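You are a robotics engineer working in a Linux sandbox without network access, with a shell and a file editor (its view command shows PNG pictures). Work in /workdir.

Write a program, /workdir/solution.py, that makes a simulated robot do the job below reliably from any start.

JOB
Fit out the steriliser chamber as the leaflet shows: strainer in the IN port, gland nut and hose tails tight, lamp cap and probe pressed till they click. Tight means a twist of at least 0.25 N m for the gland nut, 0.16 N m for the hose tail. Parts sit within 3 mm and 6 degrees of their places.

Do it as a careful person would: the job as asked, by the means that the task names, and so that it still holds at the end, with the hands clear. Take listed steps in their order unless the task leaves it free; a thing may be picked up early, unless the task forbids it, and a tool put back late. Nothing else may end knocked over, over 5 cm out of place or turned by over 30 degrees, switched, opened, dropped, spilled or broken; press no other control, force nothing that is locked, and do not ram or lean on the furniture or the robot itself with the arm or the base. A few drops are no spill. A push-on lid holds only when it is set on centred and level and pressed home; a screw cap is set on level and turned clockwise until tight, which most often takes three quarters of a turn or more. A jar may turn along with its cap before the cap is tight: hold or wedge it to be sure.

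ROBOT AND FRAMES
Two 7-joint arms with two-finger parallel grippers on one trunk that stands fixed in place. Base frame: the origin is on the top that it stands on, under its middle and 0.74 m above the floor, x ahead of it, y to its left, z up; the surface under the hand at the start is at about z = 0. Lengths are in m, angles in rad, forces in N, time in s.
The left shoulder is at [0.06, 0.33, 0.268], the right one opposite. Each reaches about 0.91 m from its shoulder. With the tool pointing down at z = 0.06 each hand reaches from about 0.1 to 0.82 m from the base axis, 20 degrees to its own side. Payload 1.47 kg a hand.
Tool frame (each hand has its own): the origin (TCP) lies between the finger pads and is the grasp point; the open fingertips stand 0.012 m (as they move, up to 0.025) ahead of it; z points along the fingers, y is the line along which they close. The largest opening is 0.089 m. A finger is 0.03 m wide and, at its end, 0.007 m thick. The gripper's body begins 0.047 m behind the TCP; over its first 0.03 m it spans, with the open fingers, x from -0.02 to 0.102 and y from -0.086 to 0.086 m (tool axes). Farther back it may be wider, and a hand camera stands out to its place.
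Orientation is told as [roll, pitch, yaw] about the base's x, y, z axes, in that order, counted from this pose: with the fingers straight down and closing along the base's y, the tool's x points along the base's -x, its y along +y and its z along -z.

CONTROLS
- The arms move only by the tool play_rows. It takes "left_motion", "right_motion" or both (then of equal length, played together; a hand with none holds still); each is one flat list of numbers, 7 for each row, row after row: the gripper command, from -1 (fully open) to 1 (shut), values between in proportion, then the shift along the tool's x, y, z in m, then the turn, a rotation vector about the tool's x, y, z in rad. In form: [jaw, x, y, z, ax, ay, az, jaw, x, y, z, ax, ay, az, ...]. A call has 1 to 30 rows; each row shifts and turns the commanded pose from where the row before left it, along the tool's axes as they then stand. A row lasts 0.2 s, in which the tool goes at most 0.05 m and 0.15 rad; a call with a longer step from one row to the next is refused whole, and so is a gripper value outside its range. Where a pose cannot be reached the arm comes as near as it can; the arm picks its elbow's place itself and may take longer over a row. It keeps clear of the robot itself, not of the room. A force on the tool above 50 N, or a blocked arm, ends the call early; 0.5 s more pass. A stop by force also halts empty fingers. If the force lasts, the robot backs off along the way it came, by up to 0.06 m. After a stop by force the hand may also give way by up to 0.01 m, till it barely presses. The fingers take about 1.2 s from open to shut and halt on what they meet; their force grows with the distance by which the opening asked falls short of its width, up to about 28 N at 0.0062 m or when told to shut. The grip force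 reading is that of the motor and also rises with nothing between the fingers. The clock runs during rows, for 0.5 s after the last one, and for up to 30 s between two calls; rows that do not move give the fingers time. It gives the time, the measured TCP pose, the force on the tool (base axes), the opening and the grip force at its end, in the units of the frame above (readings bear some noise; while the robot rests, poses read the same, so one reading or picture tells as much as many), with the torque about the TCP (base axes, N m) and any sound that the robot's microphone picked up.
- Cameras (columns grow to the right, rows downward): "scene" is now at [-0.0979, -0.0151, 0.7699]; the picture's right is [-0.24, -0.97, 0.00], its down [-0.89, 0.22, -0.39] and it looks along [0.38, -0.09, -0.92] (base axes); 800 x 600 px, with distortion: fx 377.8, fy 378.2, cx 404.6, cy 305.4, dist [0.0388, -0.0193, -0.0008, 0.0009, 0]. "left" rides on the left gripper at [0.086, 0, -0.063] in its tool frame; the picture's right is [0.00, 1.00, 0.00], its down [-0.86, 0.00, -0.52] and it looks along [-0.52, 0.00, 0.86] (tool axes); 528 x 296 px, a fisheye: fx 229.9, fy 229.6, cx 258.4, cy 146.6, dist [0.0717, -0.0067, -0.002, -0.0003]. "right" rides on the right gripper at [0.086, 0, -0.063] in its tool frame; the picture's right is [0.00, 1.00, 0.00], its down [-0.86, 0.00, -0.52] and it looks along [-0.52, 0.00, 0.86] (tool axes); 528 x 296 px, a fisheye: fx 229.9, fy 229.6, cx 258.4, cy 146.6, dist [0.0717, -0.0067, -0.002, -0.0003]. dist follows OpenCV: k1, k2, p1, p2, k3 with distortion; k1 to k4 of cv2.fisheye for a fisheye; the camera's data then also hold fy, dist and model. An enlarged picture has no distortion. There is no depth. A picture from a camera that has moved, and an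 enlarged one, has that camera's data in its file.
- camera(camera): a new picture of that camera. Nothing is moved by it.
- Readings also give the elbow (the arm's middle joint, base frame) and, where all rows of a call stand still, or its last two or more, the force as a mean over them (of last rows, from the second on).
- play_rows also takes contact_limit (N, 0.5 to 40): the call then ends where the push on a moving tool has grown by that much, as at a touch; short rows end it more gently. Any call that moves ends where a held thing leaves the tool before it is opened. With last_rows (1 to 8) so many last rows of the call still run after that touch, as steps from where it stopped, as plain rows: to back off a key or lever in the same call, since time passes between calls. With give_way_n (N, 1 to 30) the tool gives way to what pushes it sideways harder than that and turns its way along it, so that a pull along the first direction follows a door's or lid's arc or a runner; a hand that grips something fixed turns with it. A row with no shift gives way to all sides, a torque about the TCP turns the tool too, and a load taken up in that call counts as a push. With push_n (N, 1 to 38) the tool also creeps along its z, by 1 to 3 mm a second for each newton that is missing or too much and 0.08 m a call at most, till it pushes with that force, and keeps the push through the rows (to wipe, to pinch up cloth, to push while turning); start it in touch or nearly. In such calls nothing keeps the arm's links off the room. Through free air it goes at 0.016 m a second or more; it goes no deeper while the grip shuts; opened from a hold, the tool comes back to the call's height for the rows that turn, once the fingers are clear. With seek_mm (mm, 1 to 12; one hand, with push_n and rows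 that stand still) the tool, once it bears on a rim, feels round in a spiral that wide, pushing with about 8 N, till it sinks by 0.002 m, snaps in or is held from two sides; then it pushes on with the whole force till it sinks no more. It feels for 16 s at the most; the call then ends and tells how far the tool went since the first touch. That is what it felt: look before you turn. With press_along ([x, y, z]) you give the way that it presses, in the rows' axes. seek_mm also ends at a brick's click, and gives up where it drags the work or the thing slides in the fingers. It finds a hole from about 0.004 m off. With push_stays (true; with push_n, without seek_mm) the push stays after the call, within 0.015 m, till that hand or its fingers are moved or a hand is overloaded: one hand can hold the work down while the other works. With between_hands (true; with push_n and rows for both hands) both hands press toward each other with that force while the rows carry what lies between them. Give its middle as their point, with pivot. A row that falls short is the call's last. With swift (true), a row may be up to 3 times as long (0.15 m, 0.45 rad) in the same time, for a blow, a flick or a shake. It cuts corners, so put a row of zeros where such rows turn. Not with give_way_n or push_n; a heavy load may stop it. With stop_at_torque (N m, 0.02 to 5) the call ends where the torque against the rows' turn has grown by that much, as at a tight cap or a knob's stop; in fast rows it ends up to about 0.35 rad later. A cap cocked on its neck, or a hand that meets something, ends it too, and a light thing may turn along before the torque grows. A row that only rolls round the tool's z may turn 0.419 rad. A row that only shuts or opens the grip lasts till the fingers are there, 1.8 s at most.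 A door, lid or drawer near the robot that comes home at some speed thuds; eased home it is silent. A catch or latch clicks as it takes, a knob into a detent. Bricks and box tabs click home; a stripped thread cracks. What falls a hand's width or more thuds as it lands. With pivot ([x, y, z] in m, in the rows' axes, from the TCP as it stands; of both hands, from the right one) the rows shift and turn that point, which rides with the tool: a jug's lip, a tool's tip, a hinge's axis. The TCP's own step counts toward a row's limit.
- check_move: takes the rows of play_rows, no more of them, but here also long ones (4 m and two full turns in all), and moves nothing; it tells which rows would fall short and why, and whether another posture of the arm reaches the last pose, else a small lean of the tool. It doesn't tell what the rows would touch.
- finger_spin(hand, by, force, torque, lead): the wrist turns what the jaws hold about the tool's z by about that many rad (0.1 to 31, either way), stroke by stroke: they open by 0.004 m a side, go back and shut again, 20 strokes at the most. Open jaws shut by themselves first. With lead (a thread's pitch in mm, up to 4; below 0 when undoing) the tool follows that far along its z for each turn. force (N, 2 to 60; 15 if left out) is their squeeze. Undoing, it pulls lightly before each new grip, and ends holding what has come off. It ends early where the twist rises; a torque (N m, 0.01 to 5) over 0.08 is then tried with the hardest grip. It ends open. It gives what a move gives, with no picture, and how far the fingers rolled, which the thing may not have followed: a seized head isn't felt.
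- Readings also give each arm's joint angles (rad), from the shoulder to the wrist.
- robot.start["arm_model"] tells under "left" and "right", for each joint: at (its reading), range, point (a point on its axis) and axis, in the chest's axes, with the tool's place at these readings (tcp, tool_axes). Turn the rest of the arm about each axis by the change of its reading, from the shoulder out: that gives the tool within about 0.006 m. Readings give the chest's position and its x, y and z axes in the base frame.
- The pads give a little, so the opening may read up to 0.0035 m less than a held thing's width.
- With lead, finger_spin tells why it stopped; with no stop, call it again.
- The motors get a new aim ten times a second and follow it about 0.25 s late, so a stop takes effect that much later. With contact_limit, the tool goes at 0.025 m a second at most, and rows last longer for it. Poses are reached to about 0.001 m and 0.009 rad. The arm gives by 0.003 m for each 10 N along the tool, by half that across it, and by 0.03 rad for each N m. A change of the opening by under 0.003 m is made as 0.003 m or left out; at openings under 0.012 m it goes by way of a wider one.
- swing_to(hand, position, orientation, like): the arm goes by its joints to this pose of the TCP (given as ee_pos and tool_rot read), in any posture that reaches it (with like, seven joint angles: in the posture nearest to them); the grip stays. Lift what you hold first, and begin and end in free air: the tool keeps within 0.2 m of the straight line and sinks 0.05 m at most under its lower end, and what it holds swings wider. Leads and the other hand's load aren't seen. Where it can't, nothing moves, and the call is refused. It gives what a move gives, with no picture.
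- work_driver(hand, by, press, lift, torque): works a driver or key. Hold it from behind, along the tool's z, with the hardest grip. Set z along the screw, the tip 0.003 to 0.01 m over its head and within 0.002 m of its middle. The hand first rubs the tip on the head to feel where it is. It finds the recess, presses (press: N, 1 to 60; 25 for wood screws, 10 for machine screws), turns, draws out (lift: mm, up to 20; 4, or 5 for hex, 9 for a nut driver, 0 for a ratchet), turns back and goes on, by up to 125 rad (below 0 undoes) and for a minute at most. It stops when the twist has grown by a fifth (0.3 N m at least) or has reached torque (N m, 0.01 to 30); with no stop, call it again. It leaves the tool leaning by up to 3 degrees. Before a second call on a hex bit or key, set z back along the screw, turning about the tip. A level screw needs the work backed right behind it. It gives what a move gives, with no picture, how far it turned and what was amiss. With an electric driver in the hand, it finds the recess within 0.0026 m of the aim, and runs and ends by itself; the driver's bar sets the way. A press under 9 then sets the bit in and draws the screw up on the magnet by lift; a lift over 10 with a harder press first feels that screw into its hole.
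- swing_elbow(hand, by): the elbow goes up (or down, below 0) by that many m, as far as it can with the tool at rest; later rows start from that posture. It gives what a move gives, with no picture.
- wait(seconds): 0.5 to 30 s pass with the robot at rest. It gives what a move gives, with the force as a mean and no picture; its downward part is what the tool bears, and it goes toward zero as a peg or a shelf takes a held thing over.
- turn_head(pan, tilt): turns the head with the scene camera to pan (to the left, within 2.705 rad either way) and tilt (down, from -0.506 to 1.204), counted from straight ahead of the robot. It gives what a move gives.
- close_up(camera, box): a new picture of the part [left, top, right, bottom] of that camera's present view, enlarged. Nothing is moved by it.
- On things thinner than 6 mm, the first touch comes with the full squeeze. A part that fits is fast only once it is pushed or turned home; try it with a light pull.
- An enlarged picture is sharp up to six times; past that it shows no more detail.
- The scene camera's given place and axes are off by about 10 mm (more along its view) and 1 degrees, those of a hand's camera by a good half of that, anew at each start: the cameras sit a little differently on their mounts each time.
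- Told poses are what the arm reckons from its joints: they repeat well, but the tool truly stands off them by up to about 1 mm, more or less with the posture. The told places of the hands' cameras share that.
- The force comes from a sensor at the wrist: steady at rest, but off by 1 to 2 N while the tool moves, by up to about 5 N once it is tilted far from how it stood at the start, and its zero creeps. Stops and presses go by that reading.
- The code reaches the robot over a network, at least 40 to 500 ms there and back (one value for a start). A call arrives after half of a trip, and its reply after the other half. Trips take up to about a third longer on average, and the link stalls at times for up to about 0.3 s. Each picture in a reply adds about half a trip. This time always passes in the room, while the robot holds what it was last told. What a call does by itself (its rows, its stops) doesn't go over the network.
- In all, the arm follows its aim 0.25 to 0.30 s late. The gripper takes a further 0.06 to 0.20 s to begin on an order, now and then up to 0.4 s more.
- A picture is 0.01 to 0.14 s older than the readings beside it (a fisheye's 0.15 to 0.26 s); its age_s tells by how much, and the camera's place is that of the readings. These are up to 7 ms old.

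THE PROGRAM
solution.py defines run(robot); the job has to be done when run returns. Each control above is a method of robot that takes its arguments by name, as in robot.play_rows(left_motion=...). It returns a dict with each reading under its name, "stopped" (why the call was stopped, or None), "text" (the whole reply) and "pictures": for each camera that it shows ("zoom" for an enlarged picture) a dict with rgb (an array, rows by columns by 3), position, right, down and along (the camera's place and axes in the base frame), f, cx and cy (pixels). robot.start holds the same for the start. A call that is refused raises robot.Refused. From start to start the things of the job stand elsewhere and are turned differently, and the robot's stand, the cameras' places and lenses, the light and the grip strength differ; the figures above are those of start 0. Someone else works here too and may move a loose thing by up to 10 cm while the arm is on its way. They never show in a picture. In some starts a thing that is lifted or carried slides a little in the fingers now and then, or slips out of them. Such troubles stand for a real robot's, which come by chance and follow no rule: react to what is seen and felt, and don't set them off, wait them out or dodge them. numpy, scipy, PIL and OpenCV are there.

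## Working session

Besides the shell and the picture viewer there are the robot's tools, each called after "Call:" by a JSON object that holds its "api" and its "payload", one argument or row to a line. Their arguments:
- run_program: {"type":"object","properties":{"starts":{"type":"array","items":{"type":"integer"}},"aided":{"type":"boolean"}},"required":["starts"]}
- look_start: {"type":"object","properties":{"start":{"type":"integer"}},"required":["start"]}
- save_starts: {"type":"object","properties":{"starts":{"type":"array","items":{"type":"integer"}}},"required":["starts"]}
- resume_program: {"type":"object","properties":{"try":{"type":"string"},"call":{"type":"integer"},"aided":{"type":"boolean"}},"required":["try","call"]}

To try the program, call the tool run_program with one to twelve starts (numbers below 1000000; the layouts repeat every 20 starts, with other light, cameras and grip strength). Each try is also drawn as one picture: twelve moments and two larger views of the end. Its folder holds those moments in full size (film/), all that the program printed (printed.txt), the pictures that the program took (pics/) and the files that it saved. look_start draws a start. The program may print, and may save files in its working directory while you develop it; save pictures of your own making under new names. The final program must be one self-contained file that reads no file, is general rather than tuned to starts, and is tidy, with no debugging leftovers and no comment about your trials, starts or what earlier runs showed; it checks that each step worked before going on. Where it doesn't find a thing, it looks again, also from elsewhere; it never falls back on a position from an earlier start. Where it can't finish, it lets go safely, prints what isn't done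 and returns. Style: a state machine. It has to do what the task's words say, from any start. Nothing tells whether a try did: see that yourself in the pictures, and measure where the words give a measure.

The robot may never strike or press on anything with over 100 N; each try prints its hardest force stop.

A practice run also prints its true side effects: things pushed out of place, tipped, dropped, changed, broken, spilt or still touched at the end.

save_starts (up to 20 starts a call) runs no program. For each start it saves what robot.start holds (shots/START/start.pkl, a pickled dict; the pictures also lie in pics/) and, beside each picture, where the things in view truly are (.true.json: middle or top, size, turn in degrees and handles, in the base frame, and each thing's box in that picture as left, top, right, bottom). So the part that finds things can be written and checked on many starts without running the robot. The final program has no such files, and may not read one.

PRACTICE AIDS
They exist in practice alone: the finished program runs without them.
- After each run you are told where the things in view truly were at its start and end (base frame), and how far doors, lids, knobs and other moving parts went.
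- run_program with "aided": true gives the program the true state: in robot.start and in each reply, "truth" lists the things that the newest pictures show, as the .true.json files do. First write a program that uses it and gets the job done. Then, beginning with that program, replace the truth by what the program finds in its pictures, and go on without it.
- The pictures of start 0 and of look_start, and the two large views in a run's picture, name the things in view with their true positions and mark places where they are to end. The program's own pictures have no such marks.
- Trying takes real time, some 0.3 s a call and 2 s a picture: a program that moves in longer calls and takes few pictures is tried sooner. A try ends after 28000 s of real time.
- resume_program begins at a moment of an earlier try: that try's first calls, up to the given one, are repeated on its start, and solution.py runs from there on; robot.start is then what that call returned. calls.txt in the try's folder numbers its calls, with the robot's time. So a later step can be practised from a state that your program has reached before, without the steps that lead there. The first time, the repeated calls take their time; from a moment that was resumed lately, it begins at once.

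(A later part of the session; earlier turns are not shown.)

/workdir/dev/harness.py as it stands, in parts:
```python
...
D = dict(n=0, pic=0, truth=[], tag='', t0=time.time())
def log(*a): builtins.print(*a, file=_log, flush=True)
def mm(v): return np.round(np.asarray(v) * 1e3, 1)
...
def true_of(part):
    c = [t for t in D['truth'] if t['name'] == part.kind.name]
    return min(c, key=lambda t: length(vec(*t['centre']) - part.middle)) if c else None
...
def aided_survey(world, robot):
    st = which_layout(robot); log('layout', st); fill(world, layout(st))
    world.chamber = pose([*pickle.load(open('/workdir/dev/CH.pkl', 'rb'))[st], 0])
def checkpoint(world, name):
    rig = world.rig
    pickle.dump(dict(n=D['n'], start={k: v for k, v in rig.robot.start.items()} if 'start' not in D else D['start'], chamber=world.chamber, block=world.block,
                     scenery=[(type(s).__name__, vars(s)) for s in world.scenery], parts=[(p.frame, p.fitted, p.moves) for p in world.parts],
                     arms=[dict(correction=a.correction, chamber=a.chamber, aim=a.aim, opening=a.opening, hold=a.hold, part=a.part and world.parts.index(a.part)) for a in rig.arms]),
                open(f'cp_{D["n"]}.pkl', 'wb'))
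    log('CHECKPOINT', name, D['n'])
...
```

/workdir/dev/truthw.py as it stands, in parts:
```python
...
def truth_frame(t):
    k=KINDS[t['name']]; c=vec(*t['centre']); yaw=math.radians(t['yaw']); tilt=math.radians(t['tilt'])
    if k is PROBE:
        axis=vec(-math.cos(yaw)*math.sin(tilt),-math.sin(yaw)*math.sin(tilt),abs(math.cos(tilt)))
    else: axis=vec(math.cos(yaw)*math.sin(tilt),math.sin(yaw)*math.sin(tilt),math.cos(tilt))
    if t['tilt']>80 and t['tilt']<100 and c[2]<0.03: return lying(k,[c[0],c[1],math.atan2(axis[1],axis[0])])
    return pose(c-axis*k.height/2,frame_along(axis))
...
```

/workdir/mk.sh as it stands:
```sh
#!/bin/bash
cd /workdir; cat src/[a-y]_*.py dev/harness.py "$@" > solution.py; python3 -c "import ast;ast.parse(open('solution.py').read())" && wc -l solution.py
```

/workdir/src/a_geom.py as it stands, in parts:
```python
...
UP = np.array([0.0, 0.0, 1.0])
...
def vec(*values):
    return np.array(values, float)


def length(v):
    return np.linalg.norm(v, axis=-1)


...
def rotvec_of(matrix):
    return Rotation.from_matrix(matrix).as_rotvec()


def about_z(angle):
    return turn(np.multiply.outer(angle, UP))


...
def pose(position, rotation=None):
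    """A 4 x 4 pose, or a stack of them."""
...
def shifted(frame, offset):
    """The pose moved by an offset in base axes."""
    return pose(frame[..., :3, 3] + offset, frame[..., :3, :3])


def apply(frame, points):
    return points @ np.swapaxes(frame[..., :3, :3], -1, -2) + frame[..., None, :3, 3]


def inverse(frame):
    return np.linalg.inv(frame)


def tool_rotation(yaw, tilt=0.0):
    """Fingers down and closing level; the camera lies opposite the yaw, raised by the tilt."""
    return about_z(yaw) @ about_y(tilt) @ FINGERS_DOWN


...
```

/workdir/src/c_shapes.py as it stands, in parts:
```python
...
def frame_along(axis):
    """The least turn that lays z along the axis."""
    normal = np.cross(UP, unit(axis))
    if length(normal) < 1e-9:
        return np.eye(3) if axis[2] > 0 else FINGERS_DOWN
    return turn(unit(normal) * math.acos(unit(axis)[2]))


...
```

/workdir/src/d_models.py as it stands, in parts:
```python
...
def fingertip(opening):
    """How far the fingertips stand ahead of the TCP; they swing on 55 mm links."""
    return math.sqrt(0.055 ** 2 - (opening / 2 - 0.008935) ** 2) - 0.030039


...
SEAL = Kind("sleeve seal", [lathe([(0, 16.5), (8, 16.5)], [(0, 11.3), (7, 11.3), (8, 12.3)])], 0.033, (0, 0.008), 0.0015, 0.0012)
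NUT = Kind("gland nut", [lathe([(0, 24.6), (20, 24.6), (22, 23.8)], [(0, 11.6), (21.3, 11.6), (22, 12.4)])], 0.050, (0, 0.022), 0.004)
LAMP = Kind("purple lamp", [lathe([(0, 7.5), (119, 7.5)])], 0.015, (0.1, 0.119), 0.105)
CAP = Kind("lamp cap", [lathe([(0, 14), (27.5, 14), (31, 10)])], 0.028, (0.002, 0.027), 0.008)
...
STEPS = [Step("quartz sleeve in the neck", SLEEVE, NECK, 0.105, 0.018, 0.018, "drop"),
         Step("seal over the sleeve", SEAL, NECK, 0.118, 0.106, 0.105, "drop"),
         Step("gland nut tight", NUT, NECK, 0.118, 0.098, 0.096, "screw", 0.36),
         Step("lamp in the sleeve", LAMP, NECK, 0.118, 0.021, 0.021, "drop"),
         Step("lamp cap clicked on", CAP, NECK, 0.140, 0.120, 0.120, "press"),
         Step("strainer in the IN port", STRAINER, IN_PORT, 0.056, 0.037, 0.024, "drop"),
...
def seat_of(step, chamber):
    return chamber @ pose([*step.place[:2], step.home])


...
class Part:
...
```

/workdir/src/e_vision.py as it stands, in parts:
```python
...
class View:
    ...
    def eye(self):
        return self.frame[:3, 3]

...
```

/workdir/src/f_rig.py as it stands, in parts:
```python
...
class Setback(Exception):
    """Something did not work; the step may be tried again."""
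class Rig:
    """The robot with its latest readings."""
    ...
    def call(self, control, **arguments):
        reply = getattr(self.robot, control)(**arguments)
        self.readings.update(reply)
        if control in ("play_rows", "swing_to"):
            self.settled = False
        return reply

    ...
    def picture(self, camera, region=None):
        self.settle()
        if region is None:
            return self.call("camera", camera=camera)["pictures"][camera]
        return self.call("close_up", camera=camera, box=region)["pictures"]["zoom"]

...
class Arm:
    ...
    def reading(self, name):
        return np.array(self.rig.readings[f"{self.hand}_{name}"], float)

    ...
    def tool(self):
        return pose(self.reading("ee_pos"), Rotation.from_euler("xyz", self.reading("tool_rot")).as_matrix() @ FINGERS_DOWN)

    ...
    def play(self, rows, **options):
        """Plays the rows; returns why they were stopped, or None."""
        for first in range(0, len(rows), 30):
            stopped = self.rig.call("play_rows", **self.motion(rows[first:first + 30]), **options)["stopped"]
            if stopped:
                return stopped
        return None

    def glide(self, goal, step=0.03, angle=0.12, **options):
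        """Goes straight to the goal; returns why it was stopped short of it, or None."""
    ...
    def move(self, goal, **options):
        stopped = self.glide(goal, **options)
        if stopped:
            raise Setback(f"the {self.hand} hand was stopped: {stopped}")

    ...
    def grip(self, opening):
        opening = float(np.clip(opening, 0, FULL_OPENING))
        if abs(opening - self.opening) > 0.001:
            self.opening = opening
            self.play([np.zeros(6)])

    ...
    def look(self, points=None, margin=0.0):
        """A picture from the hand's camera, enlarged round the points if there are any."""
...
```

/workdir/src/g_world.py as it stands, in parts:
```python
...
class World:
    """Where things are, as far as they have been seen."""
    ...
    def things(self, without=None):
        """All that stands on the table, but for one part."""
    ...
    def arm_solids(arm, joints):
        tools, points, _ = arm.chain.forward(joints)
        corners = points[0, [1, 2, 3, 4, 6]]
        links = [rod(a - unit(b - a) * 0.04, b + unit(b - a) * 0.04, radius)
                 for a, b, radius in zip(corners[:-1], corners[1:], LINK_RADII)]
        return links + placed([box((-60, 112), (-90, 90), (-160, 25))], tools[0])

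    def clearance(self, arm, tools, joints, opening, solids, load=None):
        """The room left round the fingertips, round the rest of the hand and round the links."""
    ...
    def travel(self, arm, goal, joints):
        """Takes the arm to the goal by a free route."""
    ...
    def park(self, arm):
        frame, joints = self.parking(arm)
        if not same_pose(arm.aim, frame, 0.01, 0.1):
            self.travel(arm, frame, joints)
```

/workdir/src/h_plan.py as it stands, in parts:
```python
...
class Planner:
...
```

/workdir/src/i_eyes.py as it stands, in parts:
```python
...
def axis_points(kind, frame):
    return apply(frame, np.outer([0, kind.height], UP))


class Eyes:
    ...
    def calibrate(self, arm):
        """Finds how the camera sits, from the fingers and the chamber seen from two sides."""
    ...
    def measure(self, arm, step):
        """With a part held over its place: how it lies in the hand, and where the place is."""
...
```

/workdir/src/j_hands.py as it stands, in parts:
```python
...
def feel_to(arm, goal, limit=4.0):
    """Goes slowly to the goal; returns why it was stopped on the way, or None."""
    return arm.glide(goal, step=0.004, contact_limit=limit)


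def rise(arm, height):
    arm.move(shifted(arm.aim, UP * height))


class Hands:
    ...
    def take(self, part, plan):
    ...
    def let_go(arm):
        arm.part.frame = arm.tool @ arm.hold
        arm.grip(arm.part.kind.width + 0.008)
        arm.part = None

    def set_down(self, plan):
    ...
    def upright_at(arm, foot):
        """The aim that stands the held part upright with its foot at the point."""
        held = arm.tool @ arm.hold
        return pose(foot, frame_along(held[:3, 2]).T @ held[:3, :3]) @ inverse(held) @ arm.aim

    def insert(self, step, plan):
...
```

View /workdir/pics/m.png

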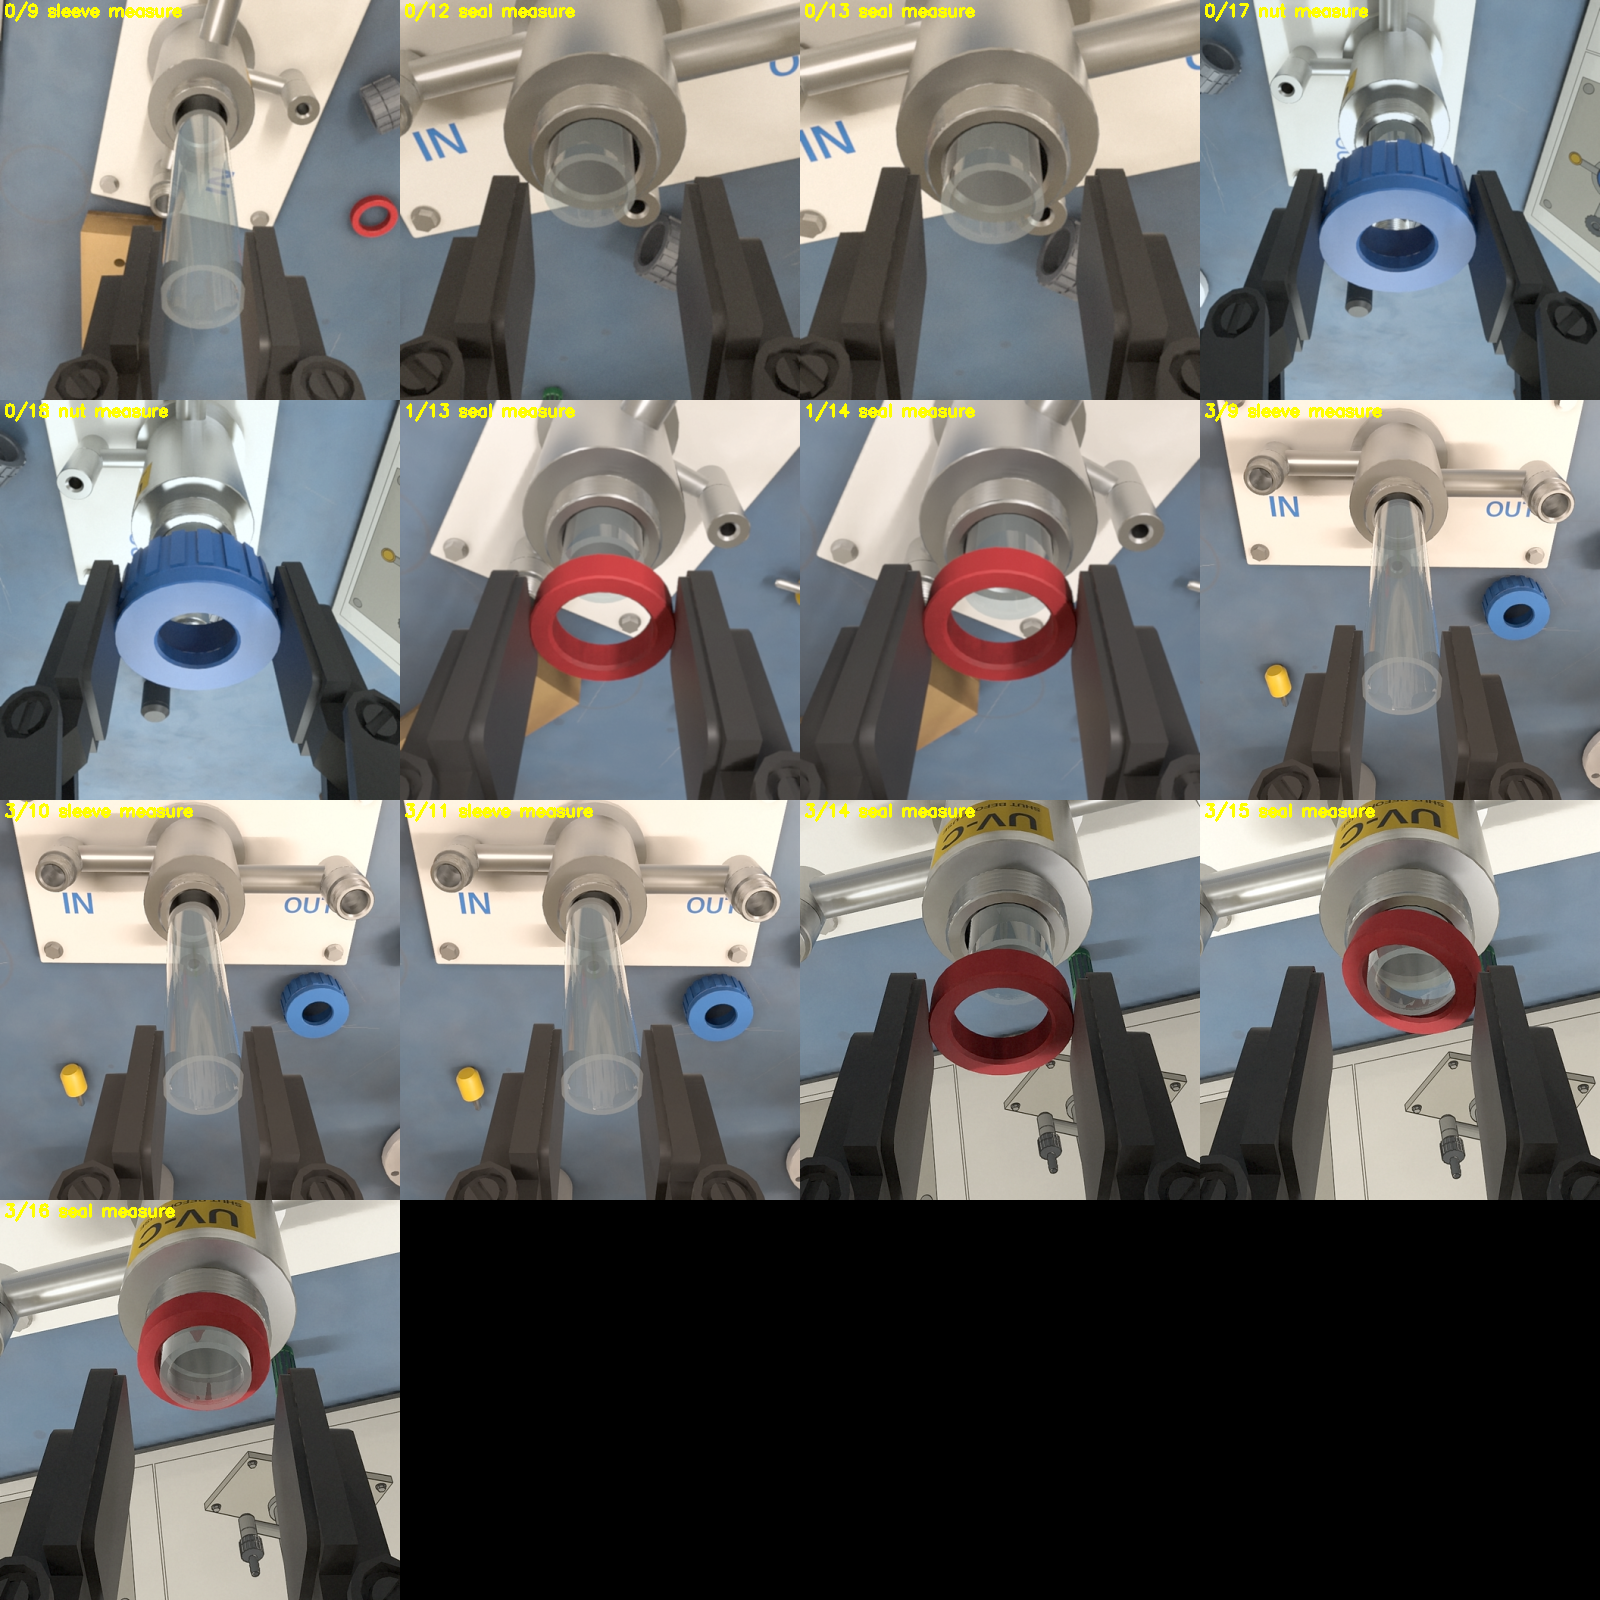

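```bash
cd /workdir; python3 - <<'E'
s=open('src/j_hands.py').read()
s=s.replace('''        held = arm.tool @ arm.hold
        return pose(foot, frame_along(held[:3, 2]).T @ held[:3, :3]) @ inverse(held) @ arm.aim
''','''        held = arm.aim @ arm.hold
        return pose(foot, frame_along(held[:3, 2]).T @ held[:3, :3]) @ inverse(arm.hold)
''')
s+='''
    def window(self, arm, aim, opening):
        """How far the tool can roll back and forth from the aim without touching anything."""
        rolls = np.arange(-31, 32) * 0.1
        joints = arm.joints + np.outer(rolls, np.eye(7)[6])
        other = self.world.rig.other(arm)
        solids = self.world.things(arm.part) + self.world.arm_solids(other, other.joints)
        tips, rest, _ = self.world.clearance(arm, aim @ pose(np.zeros(3), about_z(rolls)), joints, opening, solids)
        free = (tips > 0.001) & (rest > 0.004) & (joints[:, 6] > arm.chain.low[6] + 0.15) & (joints[:, 6] < arm.chain.high[6] - 0.15)
        free[31] = True
        runs = ndimage.label(free)[0]
        return rolls[runs == runs[31]][[0, -1]]
'''
open('src/j_hands.py','w').write(s)
E
cat > dev/x2.py <<'E'
def bring(world, hands, planner, i):
    step, part = STEPS[i], world.parts[i]; D['tag'] = part.kind.name.split()[-1]
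    for k in range(7):
        try:
            plan = planner.plan(part, step); world.park(world.rig.other(plan.arm))
            hands.take(part, plan); arm = plan.arm
            arm.look(axis_points(part.kind, arm.aim @ arm.hold), part.kind.radius + 0.01)
            t = true_of(Part(part.kind, arm.aim @ arm.hold))
            if not t or t['centre'][2] < 0.045: arm.part = None; raise Setback('empty')
            if plan.fits:
                world.travel(arm, shifted(plan.put.above, UP * 0.0), plan.put.joints); return plan
            hands.set_down(plan)
        except Setback as e:
            log('SETBACK', e)
            for arm in world.rig.arms:
                if arm.part: arm.part = None; arm.grip(0.06)
                if arm.aim[2, 3] < 0.07: rise(arm, 0.05)
            for cam in ('left', 'right', 'scene'):
                world.rig.picture(cam); t = true_of(part)
                if t and length(vec(*t['centre']) - part.middle) < 0.15: part.frame = truth_frame(t); break
def look_at(world, arm, step):
    arm.look(apply(arm.chamber, vec(*step.place[:2], step.home + step.kind.height * 0.6)[None]), 0.04)
    t = true_of(Part(step.kind, seat_of(step, arm.chamber))); log('TRUE', t); return t
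def roll(arm, by, lead=0.0, angle=0.15, **k):
    return arm.glide(arm.aim @ pose([0, 0, lead * by / 6.283], about_z(by)), angle=angle, **k)
def xscrew(world, hands, arm, step):
    kind = step.kind; part = arm.part; total = 0
    for stroke in range(12):
        low, high = hands.window(arm, shifted(arm.aim, -UP * 0.002), kind.width + 0.008); log('window', low, high)
        high = min(high, 2.0); low = max(low, high - 3.0)
        if stroke or high < 0.5:
            arm.grip(kind.width + 0.008)
            if stroke in (1, 3): look_at(world, arm, step)
            roll(arm, low, angle=0.4); arm.grip(kind.width - kind.squeeze); high -= low
        before = arm.aim; stopped = roll(arm, high, 0.002, stop_at_torque=step.effort * 0.5)
        total += rotvec_of(before[:3, :3].T @ arm.aim[:3, :3])[2] % 6.283; log('turned', round(total, 2))
        if stopped:
            for k in range(10):
                r = arm.rig.call('wait', seconds=0.5); T = arm.reading('wrist_torque')[2]; log('   torque', T, arm.reading('contact_force'), arm.reading('tool_rot'))
                if abs(T) > step.effort * 1.3: return
                roll(arm, 0.06)
def xpress(arm, depth, limit):
    log('PRESS'); arm.glide(shifted(arm.aim, -UP * depth), step=0.001, contact_limit=limit)
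def fit(world, hands, eyes, planner, i):
    plan = bring(world, hands, planner, i); arm = plan.arm; step = STEPS[i]; part = arm.part; kind = part.kind
    if kind in (SEAL, LAMP, CAP, NUT):
        rise(arm, 0.015); eyes.measure(arm, step); rise(arm, -0.015)
    mouth = eyes.measure(arm, step)
    if kind is SEAL:
        t = true_of(world.parts[0]); log('sleeve', t)
    arm.move(hands.upright_at(arm, mouth + UP * 0.004)); mouth = eyes.measure(arm, step)
    foot = lambda: log('FOOT', mm((arm.tool @ arm.hold)[:3, 3] - mouth * [1, 1, 0]))
    goal = hands.upright_at(arm, mouth + UP * 0.003); arm.move(goal)
    deep = 0.1175 if kind is SEAL else step.deep
    feel_to(arm, shifted(goal, UP * (deep - step.entry - 0.003))); foot(); look_at(world, arm, step)
    if kind not in (SEAL,) and (arm.tool @ arm.hold)[2, 3] > step.entry - 0.0015 and step.finish != 'screw':
        log('SEEK'); arm.play([np.zeros(6)] * 2, push_n=8, seek_mm=4, press_along=(-UP @ arm.aim[:3, :3]).tolist()); arm.aim = arm.tool; foot(); look_at(world, arm, step)
    if step.finish == 'drop' and kind is not SEAL and (arm.tool @ arm.hold)[2, 3] > deep + 0.003:
        feel_to(arm, shifted(arm.aim, UP * (deep - (arm.tool @ arm.hold)[2, 3])), 7); foot()
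    checkpoint(world, 'in ' + step.name)
    if step.finish == 'screw':
        feel_to(arm, shifted(arm.aim, -UP * 0.004), 5); foot()
        xscrew(world, hands, arm, step); foot()
    if step.finish == 'press':
        xpress(arm, 0.02, 10); foot(); look_at(world, arm, step)
    hands.let_go(arm); part.fitted = True; part.frame = seat_of(step, world.chamber)
    rise(arm, 0.03); t = look_at(world, arm, step)
    if step.finish == 'press' or (kind is SEAL and t['centre'][2] > 0.111):
        top = t['foot_top_z'][1]; rise(arm, 0.02); arm.grip(0.0)
        yaw = math.atan2(-arm.aim[1, 0], -arm.aim[0, 0])
        arm.move(pose([*mouth[:2], top + fingertip(0) + 0.006], tool_rotation(yaw)))
        xpress(arm, 0.02, 3 if kind is SEAL else 38); log('tips', mm(arm.tool[2, 3] - fingertip(0))); rise(arm, 0.03); look_at(world, arm, step)
    checkpoint(world, 'done ' + step.name)
def run(robot):
    rig = Rig(robot); world = World(rig); D['world'] = world; D['cheat'] = True
    aided_survey(world, robot); eyes = Eyes(world); hands = Hands(world, eyes); planner = Planner(world)
    SEAL.squeeze = 0.0025
    for arm in rig.arms: world.park(arm)
    for arm in rig.arms:
        eyes.calibrate(arm); world.park(arm)
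    checkpoint(world, 'calibrated')
    for i in range(9):
        try: fit(world, hands, eyes, planner, i)
        except Exception as e:
            log('FAILED', traceback.format_exc()[-400:])
            for arm in rig.arms:
                arm.part = None; arm.grip(0.065); arm.glide(shifted(arm.aim, UP * 0.05))
E
./mk.sh dev/x2.py
```

```text
1494 solution.py
```

Call:
{"api": "run_program", "payload": {
  "starts": [0,1,3,5,6,7],
  "aided": true
}}

```text
start 0: the program ran to its end; ended at 724 s after 478 calls; force stops 0; side effects: none; picture: runs/013_start0/film.png
truly, at the start (base frame, m): quartz sleeve middle [0.315, 0.234, 0.056], turned -81.0 degrees; sleeve seal middle [0.164, 0.012, 0.004], turned -90.0 degrees; purple lamp middle [0.324, 0.18, 0.065], turned -81.0 degrees; inlet strainer middle [0.093, 0.019, 0.016], turned 146.0 degrees; gland nut middle [0.183, -0.458, 0.011], turned 147.0 degrees; lamp cap middle [0.29, -0.334, 0.016], turned 112.0 degrees; hose tail middle [0.334, -0.213, 0.016], turned -102.0 degrees; hose tail middle [0.192, -0.082, 0.016], turned -137.0 degrees; temperature probe middle [0.417, 0.341, 0.01], turned 9.0 degrees; leaflet middle [0.536, -0.012, 0.133], turned -90.0 degrees; lamp block middle [0.327, 0.16, 0.014], turned -81.0 degrees
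truly, at the end (base frame, m): sleeve seal middle [0.19, 0.028, 0.004], turned -32.0 degrees; inlet strainer middle [0.321, 0.01, 0.05], turned -18.0 degrees; gland nut middle [0.32, -0.07, 0.113], turned -125.0 degrees; lamp cap middle [0.32, -0.07, 0.14], turned 67.0 degrees; hose tail middle [0.357, -0.236, 0.015], turned -4.0 degrees; hose tail middle [0.192, -0.082, 0.016], turned -137.0 degrees; temperature probe middle [0.417, 0.341, 0.01], turned 9.0 degrees; thread tape middle [0.57, 0.38, 0.008], turned -90.0 degrees; lamp block middle [0.327, 0.16, 0.014], turned -81.0 degrees

start 1: the program ran to its end; ended at 796 s after 558 calls; force stops 0; side effects: none; picture: runs/013_start1/film.png
truly, at the start (base frame, m): quartz sleeve middle [0.375, 0.306, 0.056], turned -107.0 degrees; sleeve seal middle [0.199, -0.053, 0.004], turned -15.0 degrees; purple lamp middle [0.359, 0.254, 0.065], turned -107.0 degrees; inlet strainer middle [0.216, 0.127, 0.016], turned 122.0 degrees; gland nut middle [0.38, -0.275, 0.011], turned -50.0 degrees; lamp cap middle [0.442, -0.189, 0.016], turned 148.0 degrees; hose tail middle [0.079, -0.086, 0.016], turned -119.0 degrees; hose tail middle [0.315, -0.36, 0.016], turned -166.0 degrees; temperature probe middle [0.218, 0.01, 0.01], turned 10.0 degrees; lamp block middle [0.353, 0.235, 0.014], turned -107.0 degrees; leaflet middle [0.598, 0.039, 0.133], turned -87.0 degrees
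truly, at the end (base frame, m):

start 3: the program ran to its end; ended at 903 s after 533 calls; force stops 0; side effects: none; picture: runs/013_start3/film.png
truly, at the start (base frame, m): quartz sleeve middle [0.417, 0.253, 0.056], turned -115.0 degrees; sleeve seal middle [0.468, 0.026, 0.004], turned 119.0 degrees; purple lamp middle [0.394, 0.203, 0.065], turned -115.0 degrees; inlet strainer middle [0.471, -0.057, 0.016], turned -139.0 degrees; gland nut middle [0.249, -0.166, 0.011], turned -81.0 degrees; lamp cap middle [0.32, -0.424, 0.016], turned 112.0 degrees; hose tail middle [0.305, -0.249, 0.016], turned -58.0 degrees; hose tail middle [0.402, -0.324, 0.016], turned -119.0 degrees; temperature probe middle [0.153, 0.035, 0.01], turned -173.0 degrees; lamp block middle [0.386, 0.185, 0.014], turned -115.0 degrees; leaflet middle [0.614, -0.089, 0.133], turned -87.0 degrees
truly, at the end (base frame, m): sleeve seal middle [0.483, 0.053, 0.004], turned -179.0 degrees; purple lamp middle [0.394, 0.203, 0.065], turned -115.0 degrees; gland nut middle [0.37, -0.07, 0.112], turned -38.0 degrees; lamp cap middle [0.372, -0.076, 0.138], turned -140.0 degrees; hose tail middle [0.352, 0.009, 0.072], turned -69.0 degrees; hose tail middle [0.37, -0.15, 0.107], turned 59.0 degrees; temperature probe middle [0.154, 0.034, 0.01], turned -83.0 degrees; leaflet middle [0.614, -0.089, 0.133], turned -87.0 degrees

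start 5: the program ran to its end; ended at 675 s after 451 calls; force stops 0; side effects: none; picture: runs/013_start5/film.png
truly, at the start (base frame, m): quartz sleeve middle [0.194, 0.188, 0.056], turned -55.0 degrees; sleeve seal middle [0.334, -0.496, 0.004], turned 28.0 degrees; purple lamp middle [0.225, 0.143, 0.065], turned -55.0 degrees; inlet strainer middle [0.166, -0.022, 0.016], turned 2.0 degrees; gland nut middle [0.332, -0.324, 0.011], turned -142.0 degrees; lamp cap middle [0.172, -0.518, 0.016], turned -30.0 degrees; hose tail middle [0.181, -0.452, 0.016], turned 56.0 degrees; hose tail middle [0.212, -0.332, 0.016], turned -39.0 degrees; temperature probe middle [0.354, 0.036, 0.01], turned -104.0 degrees; lamp block middle [0.237, 0.127, 0.014], turned -55.0 degrees; leaflet middle [0.555, -0.24, 0.133], turned -93.0 degrees; thread tape middle [0.57, 0.28, 0.008], turned -90.0 degrees
truly, at the end (base frame, m): quartz sleeve middle [0.194, 0.188, 0.056], turned -55.0 degrees; gland nut middle [0.32, -0.17, 0.112], turned -41.0 degrees; lamp cap middle [0.32, -0.17, 0.138], turned -30.0 degrees; hose tail middle [0.32, -0.09, 0.073], turned -103.0 degrees; hose tail middle [0.166, -0.297, 0.023], turned 164.0 degrees; temperature probe middle [0.262, -0.17, 0.057], turned 150.0 degrees; leaflet middle [0.555, -0.24, 0.133], turned -93.0 degrees; lamp block middle [0.237, 0.127, 0.014], turned -55.0 degrees

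start 6: the program ran to its end; ended at 690 s after 481 calls; force stops 0; side effects: none; picture: runs/013_start6/film.png
truly, at the start (base frame, m): quartz sleeve middle [0.354, 0.326, 0.056], turned -99.0 degrees; sleeve seal middle [0.225, -0.236, 0.004], turned 173.0 degrees; purple lamp middle [0.345, 0.272, 0.065], turned -99.0 degrees; inlet strainer middle [0.32, 0.394, 0.016], turned 119.0 degrees; gland nut middle [0.241, -0.32, 0.011], turned -165.0 degrees; lamp cap middle [0.151, -0.384, 0.016], turned -144.0 degrees; hose tail middle [0.048, -0.139, 0.016], turned 27.0 degrees; hose tail middle [0.406, -0.202, 0.016], turned -78.0 degrees; temperature probe middle [0.21, 0.166, 0.01], turned 114.0 degrees; leaflet middle [0.557, -0.077, 0.133], turned -87.0 degrees; lamp block middle [0.342, 0.252, 0.014], turned -99.0 degrees
truly, at the end (base frame, m): sleeve seal middle [0.225, -0.236, 0.004], turned 173.0 degrees; gland nut middle [0.241, -0.32, 0.011], turned -165.0 degrees; lamp cap middle [0.323, -0.021, 0.134], turned -167.0 degrees; hose tail middle [0.061, -0.137, 0.015], turned -63.0 degrees; hose tail middle [0.32, -0.1, 0.109], turned -25.0 degrees; temperature probe middle [0.203, 0.179, 0.01], turned 112.0 degrees; lamp block middle [0.342, 0.252, 0.014], turned -99.0 degrees; leaflet middle [0.557, -0.077, 0.133], turned -87.0 degrees

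start 7: the program ran to its end; ended at 651 s after 439 calls; force stops 0; side effects: none; picture: runs/013_start7/film.png
truly, at the start (base frame, m): quartz sleeve middle [0.213, 0.226, 0.056], turned -114.0 degrees; sleeve seal middle [0.172, -0.288, 0.004], turned -62.0 degrees; purple lamp middle [0.191, 0.176, 0.065], turned -114.0 degrees; inlet strainer middle [0.383, 0.079, 0.016], turned 64.0 degrees; gland nut middle [0.321, -0.513, 0.011], turned 24.0 degrees; lamp cap middle [0.118, -0.43, 0.016], turned 34.0 degrees; hose tail middle [0.271, -0.257, 0.016], turned -173.0 degrees; hose tail middle [0.163, -0.16, 0.016], turned -85.0 degrees; temperature probe middle [0.338, 0.264, 0.01], turned -82.0 degrees; leaflet middle [0.531, -0.084, 0.133], turned -98.0 degrees; lamp block middle [0.183, 0.157, 0.014], turned -114.0 degrees; thread tape middle [0.57, 0.38, 0.008], turned -90.0 degrees
truly, at the end (base frame, m): quartz sleeve middle [0.213, 0.226, 0.056], turned -114.0 degrees; sleeve seal middle [0.146, -0.297, 0.004], turned -91.0 degrees; inlet strainer middle [0.32, 0.01, 0.05], turned 46.0 degrees; gland nut middle [0.32, -0.07, 0.109], turned 63.0 degrees; lamp cap middle [0.32, -0.07, 0.136], turned 160.0 degrees; hose tail middle [0.354, -0.422, 0.015], turned -126.0 degrees; hose tail middle [0.163, -0.16, 0.016], turned -85.0 degrees; temperature probe middle [0.239, 0.013, 0.02], turned -79.0 degrees; lamp block middle [0.183, 0.157, 0.014], turned -114.0 degrees; thread tape middle [0.57, 0.38, 0.008], turned -90.0 degrees; pipe tee middle [0.608, 0.474, 0.013], turned -60.0 degrees; leaflet middle [0.531, -0.084, 0.133], turned -98.0 degrees
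```

```bash
cd /workdir; for s in 0 1 3 5 6 7; do echo == $s; grep "^SETBACK\|^PLAN\|Error\|^Setback\|CHEAT" runs/013_start$s/log.txt | sed -e 's/; the commanded.*//' -e 's/ take .*//' -e 's/SETBACK/!/' -e 's/PLAN//' -e 's/cost //' -e 's/fits //' -e 's/tilt //'| cut -c1-130 | uniq -c | awk '{$1=$1};1' | tr '\n' '|'; echo; done
```

```text
== 0
1 quartz sleeve left 0.0 1.9 True|1 sleeve seal left 0.0 1.3 True|1 ! empty|1 sleeve seal left 0.0 1.2 True|1 CHEAT|1 ! the fingers met something on the way to the sleeve seal|1 sleeve seal left 0.0 1.2 True|1 CHEAT|1 ! the fingers met something on the way to the sleeve seal|1 sleeve seal left 0.0 1.2 True|1 CHEAT|1 ! the fingers met something on the way to the sleeve seal|3 ! no hand can get at the sleeve seal|1 AttributeError: 'NoneType' object has no attribute 'arm'|1 gland nut right -0.5 1.3 False|1 gland nut right 0.0 1.8 True|1 purple lamp left 0.0 1.1 True|1 lamp cap left 0.0 1.5 True|1 inlet strainer left -0.62 1.5 False|1 inlet strainer right 0.0 2.1 True|1 hose tail right -0.56 2.4 False|1 ! the right arm cannot swing there: it found no way there; nothing moved|1 hose tail right 1.57 1.4 False|1 CHEAT|1 ! the fingers did not close on the hose tail|1 hose tail right 1.02 3.1 False|1 CHEAT|1 ! the fingers did not close on the hose tail|1 hose tail right 1.02 2.9 False|1 CHEAT|1 ! the fingers did not close on the hose tail|1 hose tail right 1.02 2.9 False|1 CHEAT|1 ! the fingers did not close on the hose tail|1 hose tail right 1.02 2.9 False|1 CHEAT|1 ! the fingers did not close on the hose tail|1 hose tail right 1.02 2.9 False|1 CHEAT|1 ! the fingers did not close on the hose tail|1 AttributeError: 'NoneType' object has no attribute 'arm'|1 hose tail left 1.02 2.0 False|1 ! the left arm cannot swing there: it found no way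 there; nothing moved|1 hose tail left 1.02 1.9 False|1 ! the left arm cannot swing there: it found no way there; nothing moved|1 hose tail left 1.02 1.8 False|1 ! the left arm cannot swing there: it found no way there; nothing moved|1 hose tail left 1.02 1.8 False|1 ! the left arm cannot swing there: it found no way there; nothing moved|1 hose tail left 1.02 1.8 False|1 ! the left arm cannot swing there: it found no way there; nothing moved|1 hose tail left 1.02 1.8 False|1 ! the left arm cannot swing there: it found no way there; nothing moved|1 hose tail left 1.02 1.8 False|1 ! the left arm cannot swing there: it found no way there; nothing moved|1 AttributeError: 'NoneType' object has no attribute 'arm'|1 temperature probe right -0.72 2.2 True|1 ! the right arm cannot swing there: it found no way there; nothing moved|1 temperature probe right -0.72 2.0 True|1 ! the right arm cannot swing there: it found no way there; nothing moved|1 temperature probe right -0.72 2.0 True|1 ! the right arm cannot swing there: it found no way there; nothing moved|1 temperature probe right -0.72 2.0 True|1 ! the right arm cannot swing there: it found no way there; nothing moved|1 temperature probe right -0.72 2.0 True|1 ! the right arm cannot swing there: it found no way there; nothing moved|1 temperature probe right -0.72 2.0 True|1 ! the right arm cannot swing there: it found no way there; nothing moved|1 temperature probe right -0.72 2.0 True|1 ! the right arm cannot swing there: it found no way there; nothing moved|1 AttributeError: 'NoneType' object has no attribute 'arm'|
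== 1
1 quartz sleeve left 0.0 1.6 True|1 sleeve seal left 0.0 1.3 True|1 ! empty|1 sleeve seal left 0.0 1.3 True|1 ! empty|1 sleeve seal left 0.0 1.3 True|1 CHEAT|1 ! the fingers met something on the way to the sleeve seal|1 sleeve seal left 0.0 1.3 True|1 CHEAT|1 ! the fingers met something on the way to the sleeve seal|1 sleeve seal left 0.0 1.3 True|1 CHEAT|1 ! the fingers met something on the way to the sleeve seal|2 ! no hand can get at the sleeve seal|1 AttributeError: 'NoneType' object has no attribute 'arm'|1 gland nut right 0.0 1.1 True|1 purple lamp left 0.0 1.0 True|1 CHEAT|1 lamp cap right 0.0 1.1 True|1 inlet strainer right 0.0 2.0 True|1 hose tail left 1.57 3.7 False|1 hose tail right 1.02 2.1 False|1 hose tail right 0.0 2.0 True|1 hose tail right 1.02 2.9 False|1 ! the right arm cannot swing there: it found no way there; nothing moved|1 hose tail right 1.02 2.8 False|1 ! the right arm cannot swing there: it found no way there; nothing moved|1 hose tail right 1.02 2.8 False|1 ! the right arm cannot swing there: it found no way there; nothing moved|1 hose tail right 1.02 2.8 False|1 ! the right arm cannot swing there: it found no way there; nothing moved|1 hose tail right 1.02 2.8 False|1 ! the right arm cannot swing there: it found no way there; nothing moved|1 hose tail right 1.02 2.8 False|1 ! the right arm cannot swing there: it found no way there; nothing moved|1 hose tail right 1.02 2.8 False|1 ! the right arm cannot swing there: it found no way there; nothing moved|1 AttributeError: 'NoneType' object has no attribute 'arm'|1 temperature probe right -1.02 2.1 True|1 ! empty|1 temperature probe right -1.02 1.9 True|1 CHEAT|1 ! empty|1 temperature probe right -1.02 1.9 True|1 ! empty|1 temperature probe right -1.02 1.9 True|1 CHEAT|1 ! the fingers did not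 close on the temperature probe|1 temperature probe right -1.02 1.9 True|1 CHEAT|1 ! the fingers did not close on the temperature probe|1 temperature probe right -1.02 1.9 True|1 CHEAT|1 ! the fingers did not close on the temperature probe|1 temperature probe right -1.02 1.9 True|1 CHEAT|1 ! the fingers did not close on the temperature probe|1 AttributeError: 'NoneType' object has no attribute 'arm'|
== 3
1 quartz sleeve left 0.0 1.6 True|1 sleeve seal right 0.0 1.6 True|1 ! empty|6 ! no hand can get at the sleeve seal|1 AttributeError: 'NoneType' object has no attribute 'arm'|1 gland nut left 0.0 1.4 True|1 purple lamp left 0.0 1.2 True|1 ! no free way for the left arm|1 purple lamp left 0.0 1.2 True|1 ! no free way for the left arm|1 purple lamp left 0.0 1.2 True|1 ! no free way for the left arm|1 purple lamp left 0.0 1.2 True|1 ! no free way for the left arm|1 purple lamp left 0.0 1.2 True|1 ! no free way for the left arm|1 purple lamp left 0.0 1.2 True|1 ! no free way for the left arm|1 purple lamp left 0.0 1.2 True|1 ! no free way for the left arm|1 AttributeError: 'NoneType' object has no attribute 'arm'|1 lamp cap right 0.0 1.5 True|1 inlet strainer right 0.0 2.1 True|1 hose tail right 1.02 2.3 False|1 hose tail right 0.0 2.0 True|1 hose tail right 1.02 1.9 False|1 hose tail right 0.0 1.0 True|1 temperature probe left 1.02 1.9 True|1 ! the left arm cannot swing there: it found no way there; nothing moved|1 temperature probe right 1.02 1.9 True|1 ! the right arm cannot swing there: it found no way there; nothing moved|1 temperature probe right 1.02 1.7 True|1 ! the right arm cannot swing there: it found no way there; nothing moved|1 temperature probe right 1.02 1.7 True|1 ! the right arm cannot swing there: it found no way there; nothing moved|1 temperature probe right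 1.02 1.7 True|1 ! the right arm cannot swing there: it found no way there; nothing moved|1 temperature probe right 1.02 1.7 True|1 ! the right arm cannot swing there: it found no way there; nothing moved|1 temperature probe right 1.02 1.7 True|1 ! the right arm cannot swing there: it found no way there; nothing moved|1 AttributeError: 'NoneType' object has no attribute 'arm'|
== 5
1 quartz sleeve right 0.0 1.8 True|1 ! the right arm cannot swing there: it found no way there; nothing moved|1 quartz sleeve right 0.0 1.6 True|1 ! the right arm cannot swing there: it found no way there; nothing moved|1 quartz sleeve right 0.0 1.6 True|1 ! the right arm cannot swing there: it found no way there; nothing moved|1 quartz sleeve right 0.0 1.6 True|1 ! the right arm cannot swing there: it found no way there; nothing moved|1 quartz sleeve right 0.0 1.6 True|1 ! the right arm cannot swing there: it found no way there; nothing moved|1 quartz sleeve right 0.0 1.6 True|1 ! the right arm cannot swing there: it found no way there; nothing moved|1 quartz sleeve right 0.0 1.6 True|1 ! the right arm cannot swing there: it found no way there; nothing moved|1 AttributeError: 'NoneType' object has no attribute 'arm'|1 sleeve seal right 0.0 1.3 True|1 gland nut right 0.0 1.4 True|1 ! the right hand was stopped: stopped in row 4 (right hand): the held thing left the tool|1 gland nut right 0.0 1.0 True|1 purple lamp right 0.0 1.1 True|1 lamp cap right 0.0 2.1 True|1 inlet strainer right 0.0 1.8 True|1 hose tail right 1.02 3.4 False|1 hose tail right 0.0 2.1 True|1 hose tail right 1.02 2.4 False|1 ! the right arm cannot swing there: it found no way there; nothing moved|1 hose tail right -0.62 2.3 False|1 ! the right arm cannot swing there: it found no way there; nothing moved|1 hose tail right -0.62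 2.3 False|1 ! the right arm cannot swing there: it found no way there; nothing moved|1 hose tail right -0.62 2.3 False|1 ! the right arm cannot swing there: it found no way there; nothing moved|1 hose tail right -0.62 2.3 False|1 ! the right arm cannot swing there: it found no way there; nothing moved|1 hose tail right -0.62 2.3 False|1 ! the right arm cannot swing there: it found no way there; nothing moved|1 hose tail right -0.62 2.3 False|1 ! the right arm cannot swing there: it found no way there; nothing moved|1 AttributeError: 'NoneType' object has no attribute 'arm'|1 temperature probe left 1.02 2.4 True|
== 6
1 quartz sleeve left 0.0 1.7 True|1 sleeve seal left 0.0 1.5 True|1 ! the left arm cannot swing there: it found no way there; nothing moved|1 sleeve seal left 0.0 1.5 True|1 ! the left arm cannot swing there: it found no way there; nothing moved|1 sleeve seal left 0.0 1.5 True|1 ! the left arm cannot swing there: it found no way there; nothing moved|1 sleeve seal left 0.0 1.5 True|1 ! the left arm cannot swing there: it found no way there; nothing moved|1 sleeve seal left 0.0 1.5 True|1 ! the left arm cannot swing there: it found no way there; nothing moved|1 sleeve seal left 0.0 1.5 True|1 ! the left arm cannot swing there: it found no way there; nothing moved|1 sleeve seal left 0.0 1.5 True|1 ! the left arm cannot swing there: it found no way there; nothing moved|1 AttributeError: 'NoneType' object has no attribute 'arm'|1 gland nut left 0.0 1.4 True|1 ! the left arm cannot swing there: it found no way there; nothing moved|1 gland nut left 0.0 1.4 True|1 ! the left arm cannot swing there: it found no way there; nothing moved|1 gland nut left 0.0 1.4 True|1 ! the left arm cannot swing there: it found no way there; nothing moved|1 gland nut left 0.0 1.4 True|1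 ! the left arm cannot swing there: it found no way there; nothing moved|1 gland nut left 0.0 1.4 True|1 ! the left arm cannot swing there: it found no way there; nothing moved|1 gland nut left 0.0 1.4 True|1 ! the left arm cannot swing there: it found no way there; nothing moved|1 gland nut left 0.0 1.4 True|1 ! the left arm cannot swing there: it found no way there; nothing moved|1 AttributeError: 'NoneType' object has no attribute 'arm'|1 purple lamp left 0.0 1.0 True|1 lamp cap right -0.62 2.0 False|1 lamp cap right 0.0 1.8 True|1 inlet strainer left 0.0 2.4 True|1 hose tail left 1.02 1.8 False|1 ! the left arm cannot swing there: it found no way there; nothing moved|1 hose tail left 1.32 2.4 False|1 CHEAT|1 ! the fingers did not close on the hose tail|1 hose tail left 1.32 2.3 False|1 CHEAT|1 ! the fingers did not close on the hose tail|1 hose tail left 1.32 2.3 False|1 CHEAT|1 ! the fingers did not close on the hose tail|1 hose tail left 1.32 2.3 False|1 CHEAT|1 ! the fingers did not close on the hose tail|1 hose tail left 1.32 2.3 False|1 CHEAT|1 ! the fingers did not close on the hose tail|1 hose tail left 1.32 2.2 False|1 CHEAT|1 ! the fingers met something on the way to the hose tail|1 AttributeError: 'NoneType' object has no attribute 'arm'|1 hose tail right 1.02 2.3 False|1 ! the right arm cannot swing there: it found no way there; nothing moved|1 hose tail right 0.0 1.0 True|1 temperature probe left 1.02 1.9 True|1 CHEAT|1 ! the fingers met something on the way to the temperature probe|1 temperature probe left 1.02 1.7 True|1 CHEAT|1 ! the fingers met something on the way to the temperature probe|1 temperature probe left 1.02 1.7 True|1 CHEAT|1 ! the fingers met something on the way to the temperature probe|1 temperature probe left 1.02 1.7 True|1 CHEAT|1 !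 the fingers met something on the way to the temperature probe|1 temperature probe left 1.02 1.7 True|1 CHEAT|1 ! the fingers met something on the way to the temperature probe|1 temperature probe left 1.02 1.7 True|1 CHEAT|1 ! the fingers met something on the way to the temperature probe|1 temperature probe left 1.02 1.7 True|1 CHEAT|1 ! the fingers met something on the way to the temperature probe|1 AttributeError: 'NoneType' object has no attribute 'arm'|
== 7
1 quartz sleeve right 0.0 1.9 True|1 ! the right arm cannot swing there: it found no way there; nothing moved|1 quartz sleeve right 0.0 1.7 True|1 ! the right arm cannot swing there: it found no way there; nothing moved|1 quartz sleeve right 0.0 1.7 True|1 ! the right arm cannot swing there: it found no way there; nothing moved|1 quartz sleeve right 0.0 1.7 True|1 ! the right arm cannot swing there: it found no way there; nothing moved|1 quartz sleeve right 0.0 1.7 True|1 ! the right arm cannot swing there: it found no way there; nothing moved|1 quartz sleeve right 0.0 1.7 True|1 ! the right arm cannot swing there: it found no way there; nothing moved|1 quartz sleeve right 0.0 1.7 True|1 ! the right arm cannot swing there: it found no way there; nothing moved|1 AttributeError: 'NoneType' object has no attribute 'arm'|1 sleeve seal right -0.5 2.1 False|1 ! the fingers did not close on the sleeve seal|1 sleeve seal right -0.5 1.9 False|1 ! empty|5 ! no hand can get at the sleeve seal|1 AttributeError: 'NoneType' object has no attribute 'arm'|1 gland nut right 0.0 1.2 True|1 purple lamp right 0.0 1.2 True|1 lamp cap right -0.5 2.1 False|1 lamp cap right 0.0 1.7 True|1 inlet strainer right 0.0 1.9 True|1 hose tail right -1.82 1.7 False|1 hose tail right 1.02 2.3 False|1 ! the right arm cannot swing there: it found no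 way there; nothing moved|1 hose tail right 1.02 2.1 False|1 CHEAT|1 ! the fingers did not close on the hose tail|1 hose tail right 1.02 2.0 False|1 CHEAT|1 ! the fingers did not close on the hose tail|1 hose tail right 1.02 1.9 False|1 CHEAT|1 ! the fingers did not close on the hose tail|1 hose tail right 1.02 1.9 False|1 CHEAT|1 ! the fingers did not close on the hose tail|1 hose tail right 1.02 1.8 False|1 CHEAT|1 ! the fingers did not close on the hose tail|1 AttributeError: 'NoneType' object has no attribute 'arm'|1 hose tail left 1.32 1.6 False|1 ! the left arm cannot swing there: it found no way there; nothing moved|1 hose tail left 1.02 2.9 False|1 ! the left arm cannot swing there: it found no way there; nothing moved|1 hose tail left 1.02 2.9 False|1 ! the left arm cannot swing there: it found no way there; nothing moved|1 hose tail left 1.02 2.9 False|1 ! the left arm cannot swing there: it found no way there; nothing moved|1 hose tail left 1.02 2.9 False|1 ! the left arm cannot swing there: it found no way there; nothing moved|1 hose tail left 1.02 2.9 False|1 ! the left arm cannot swing there: it found no way there; nothing moved|1 hose tail left 1.02 2.9 False|1 ! the left arm cannot swing there: it found no way there; nothing moved|1 AttributeError: 'NoneType' object has no attribute 'arm'|1 temperature probe left 1.02 2.2 True|1 ! the left arm cannot swing there: it found no way there; nothing moved|1 temperature probe left 1.02 2.1 True|1 CHEAT|1 ! the temperature probe lies elsewhere than was thought|5 ! no hand can get at the temperature probe|1 AttributeError: 'NoneType' object has no attribute 'arm'|
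```

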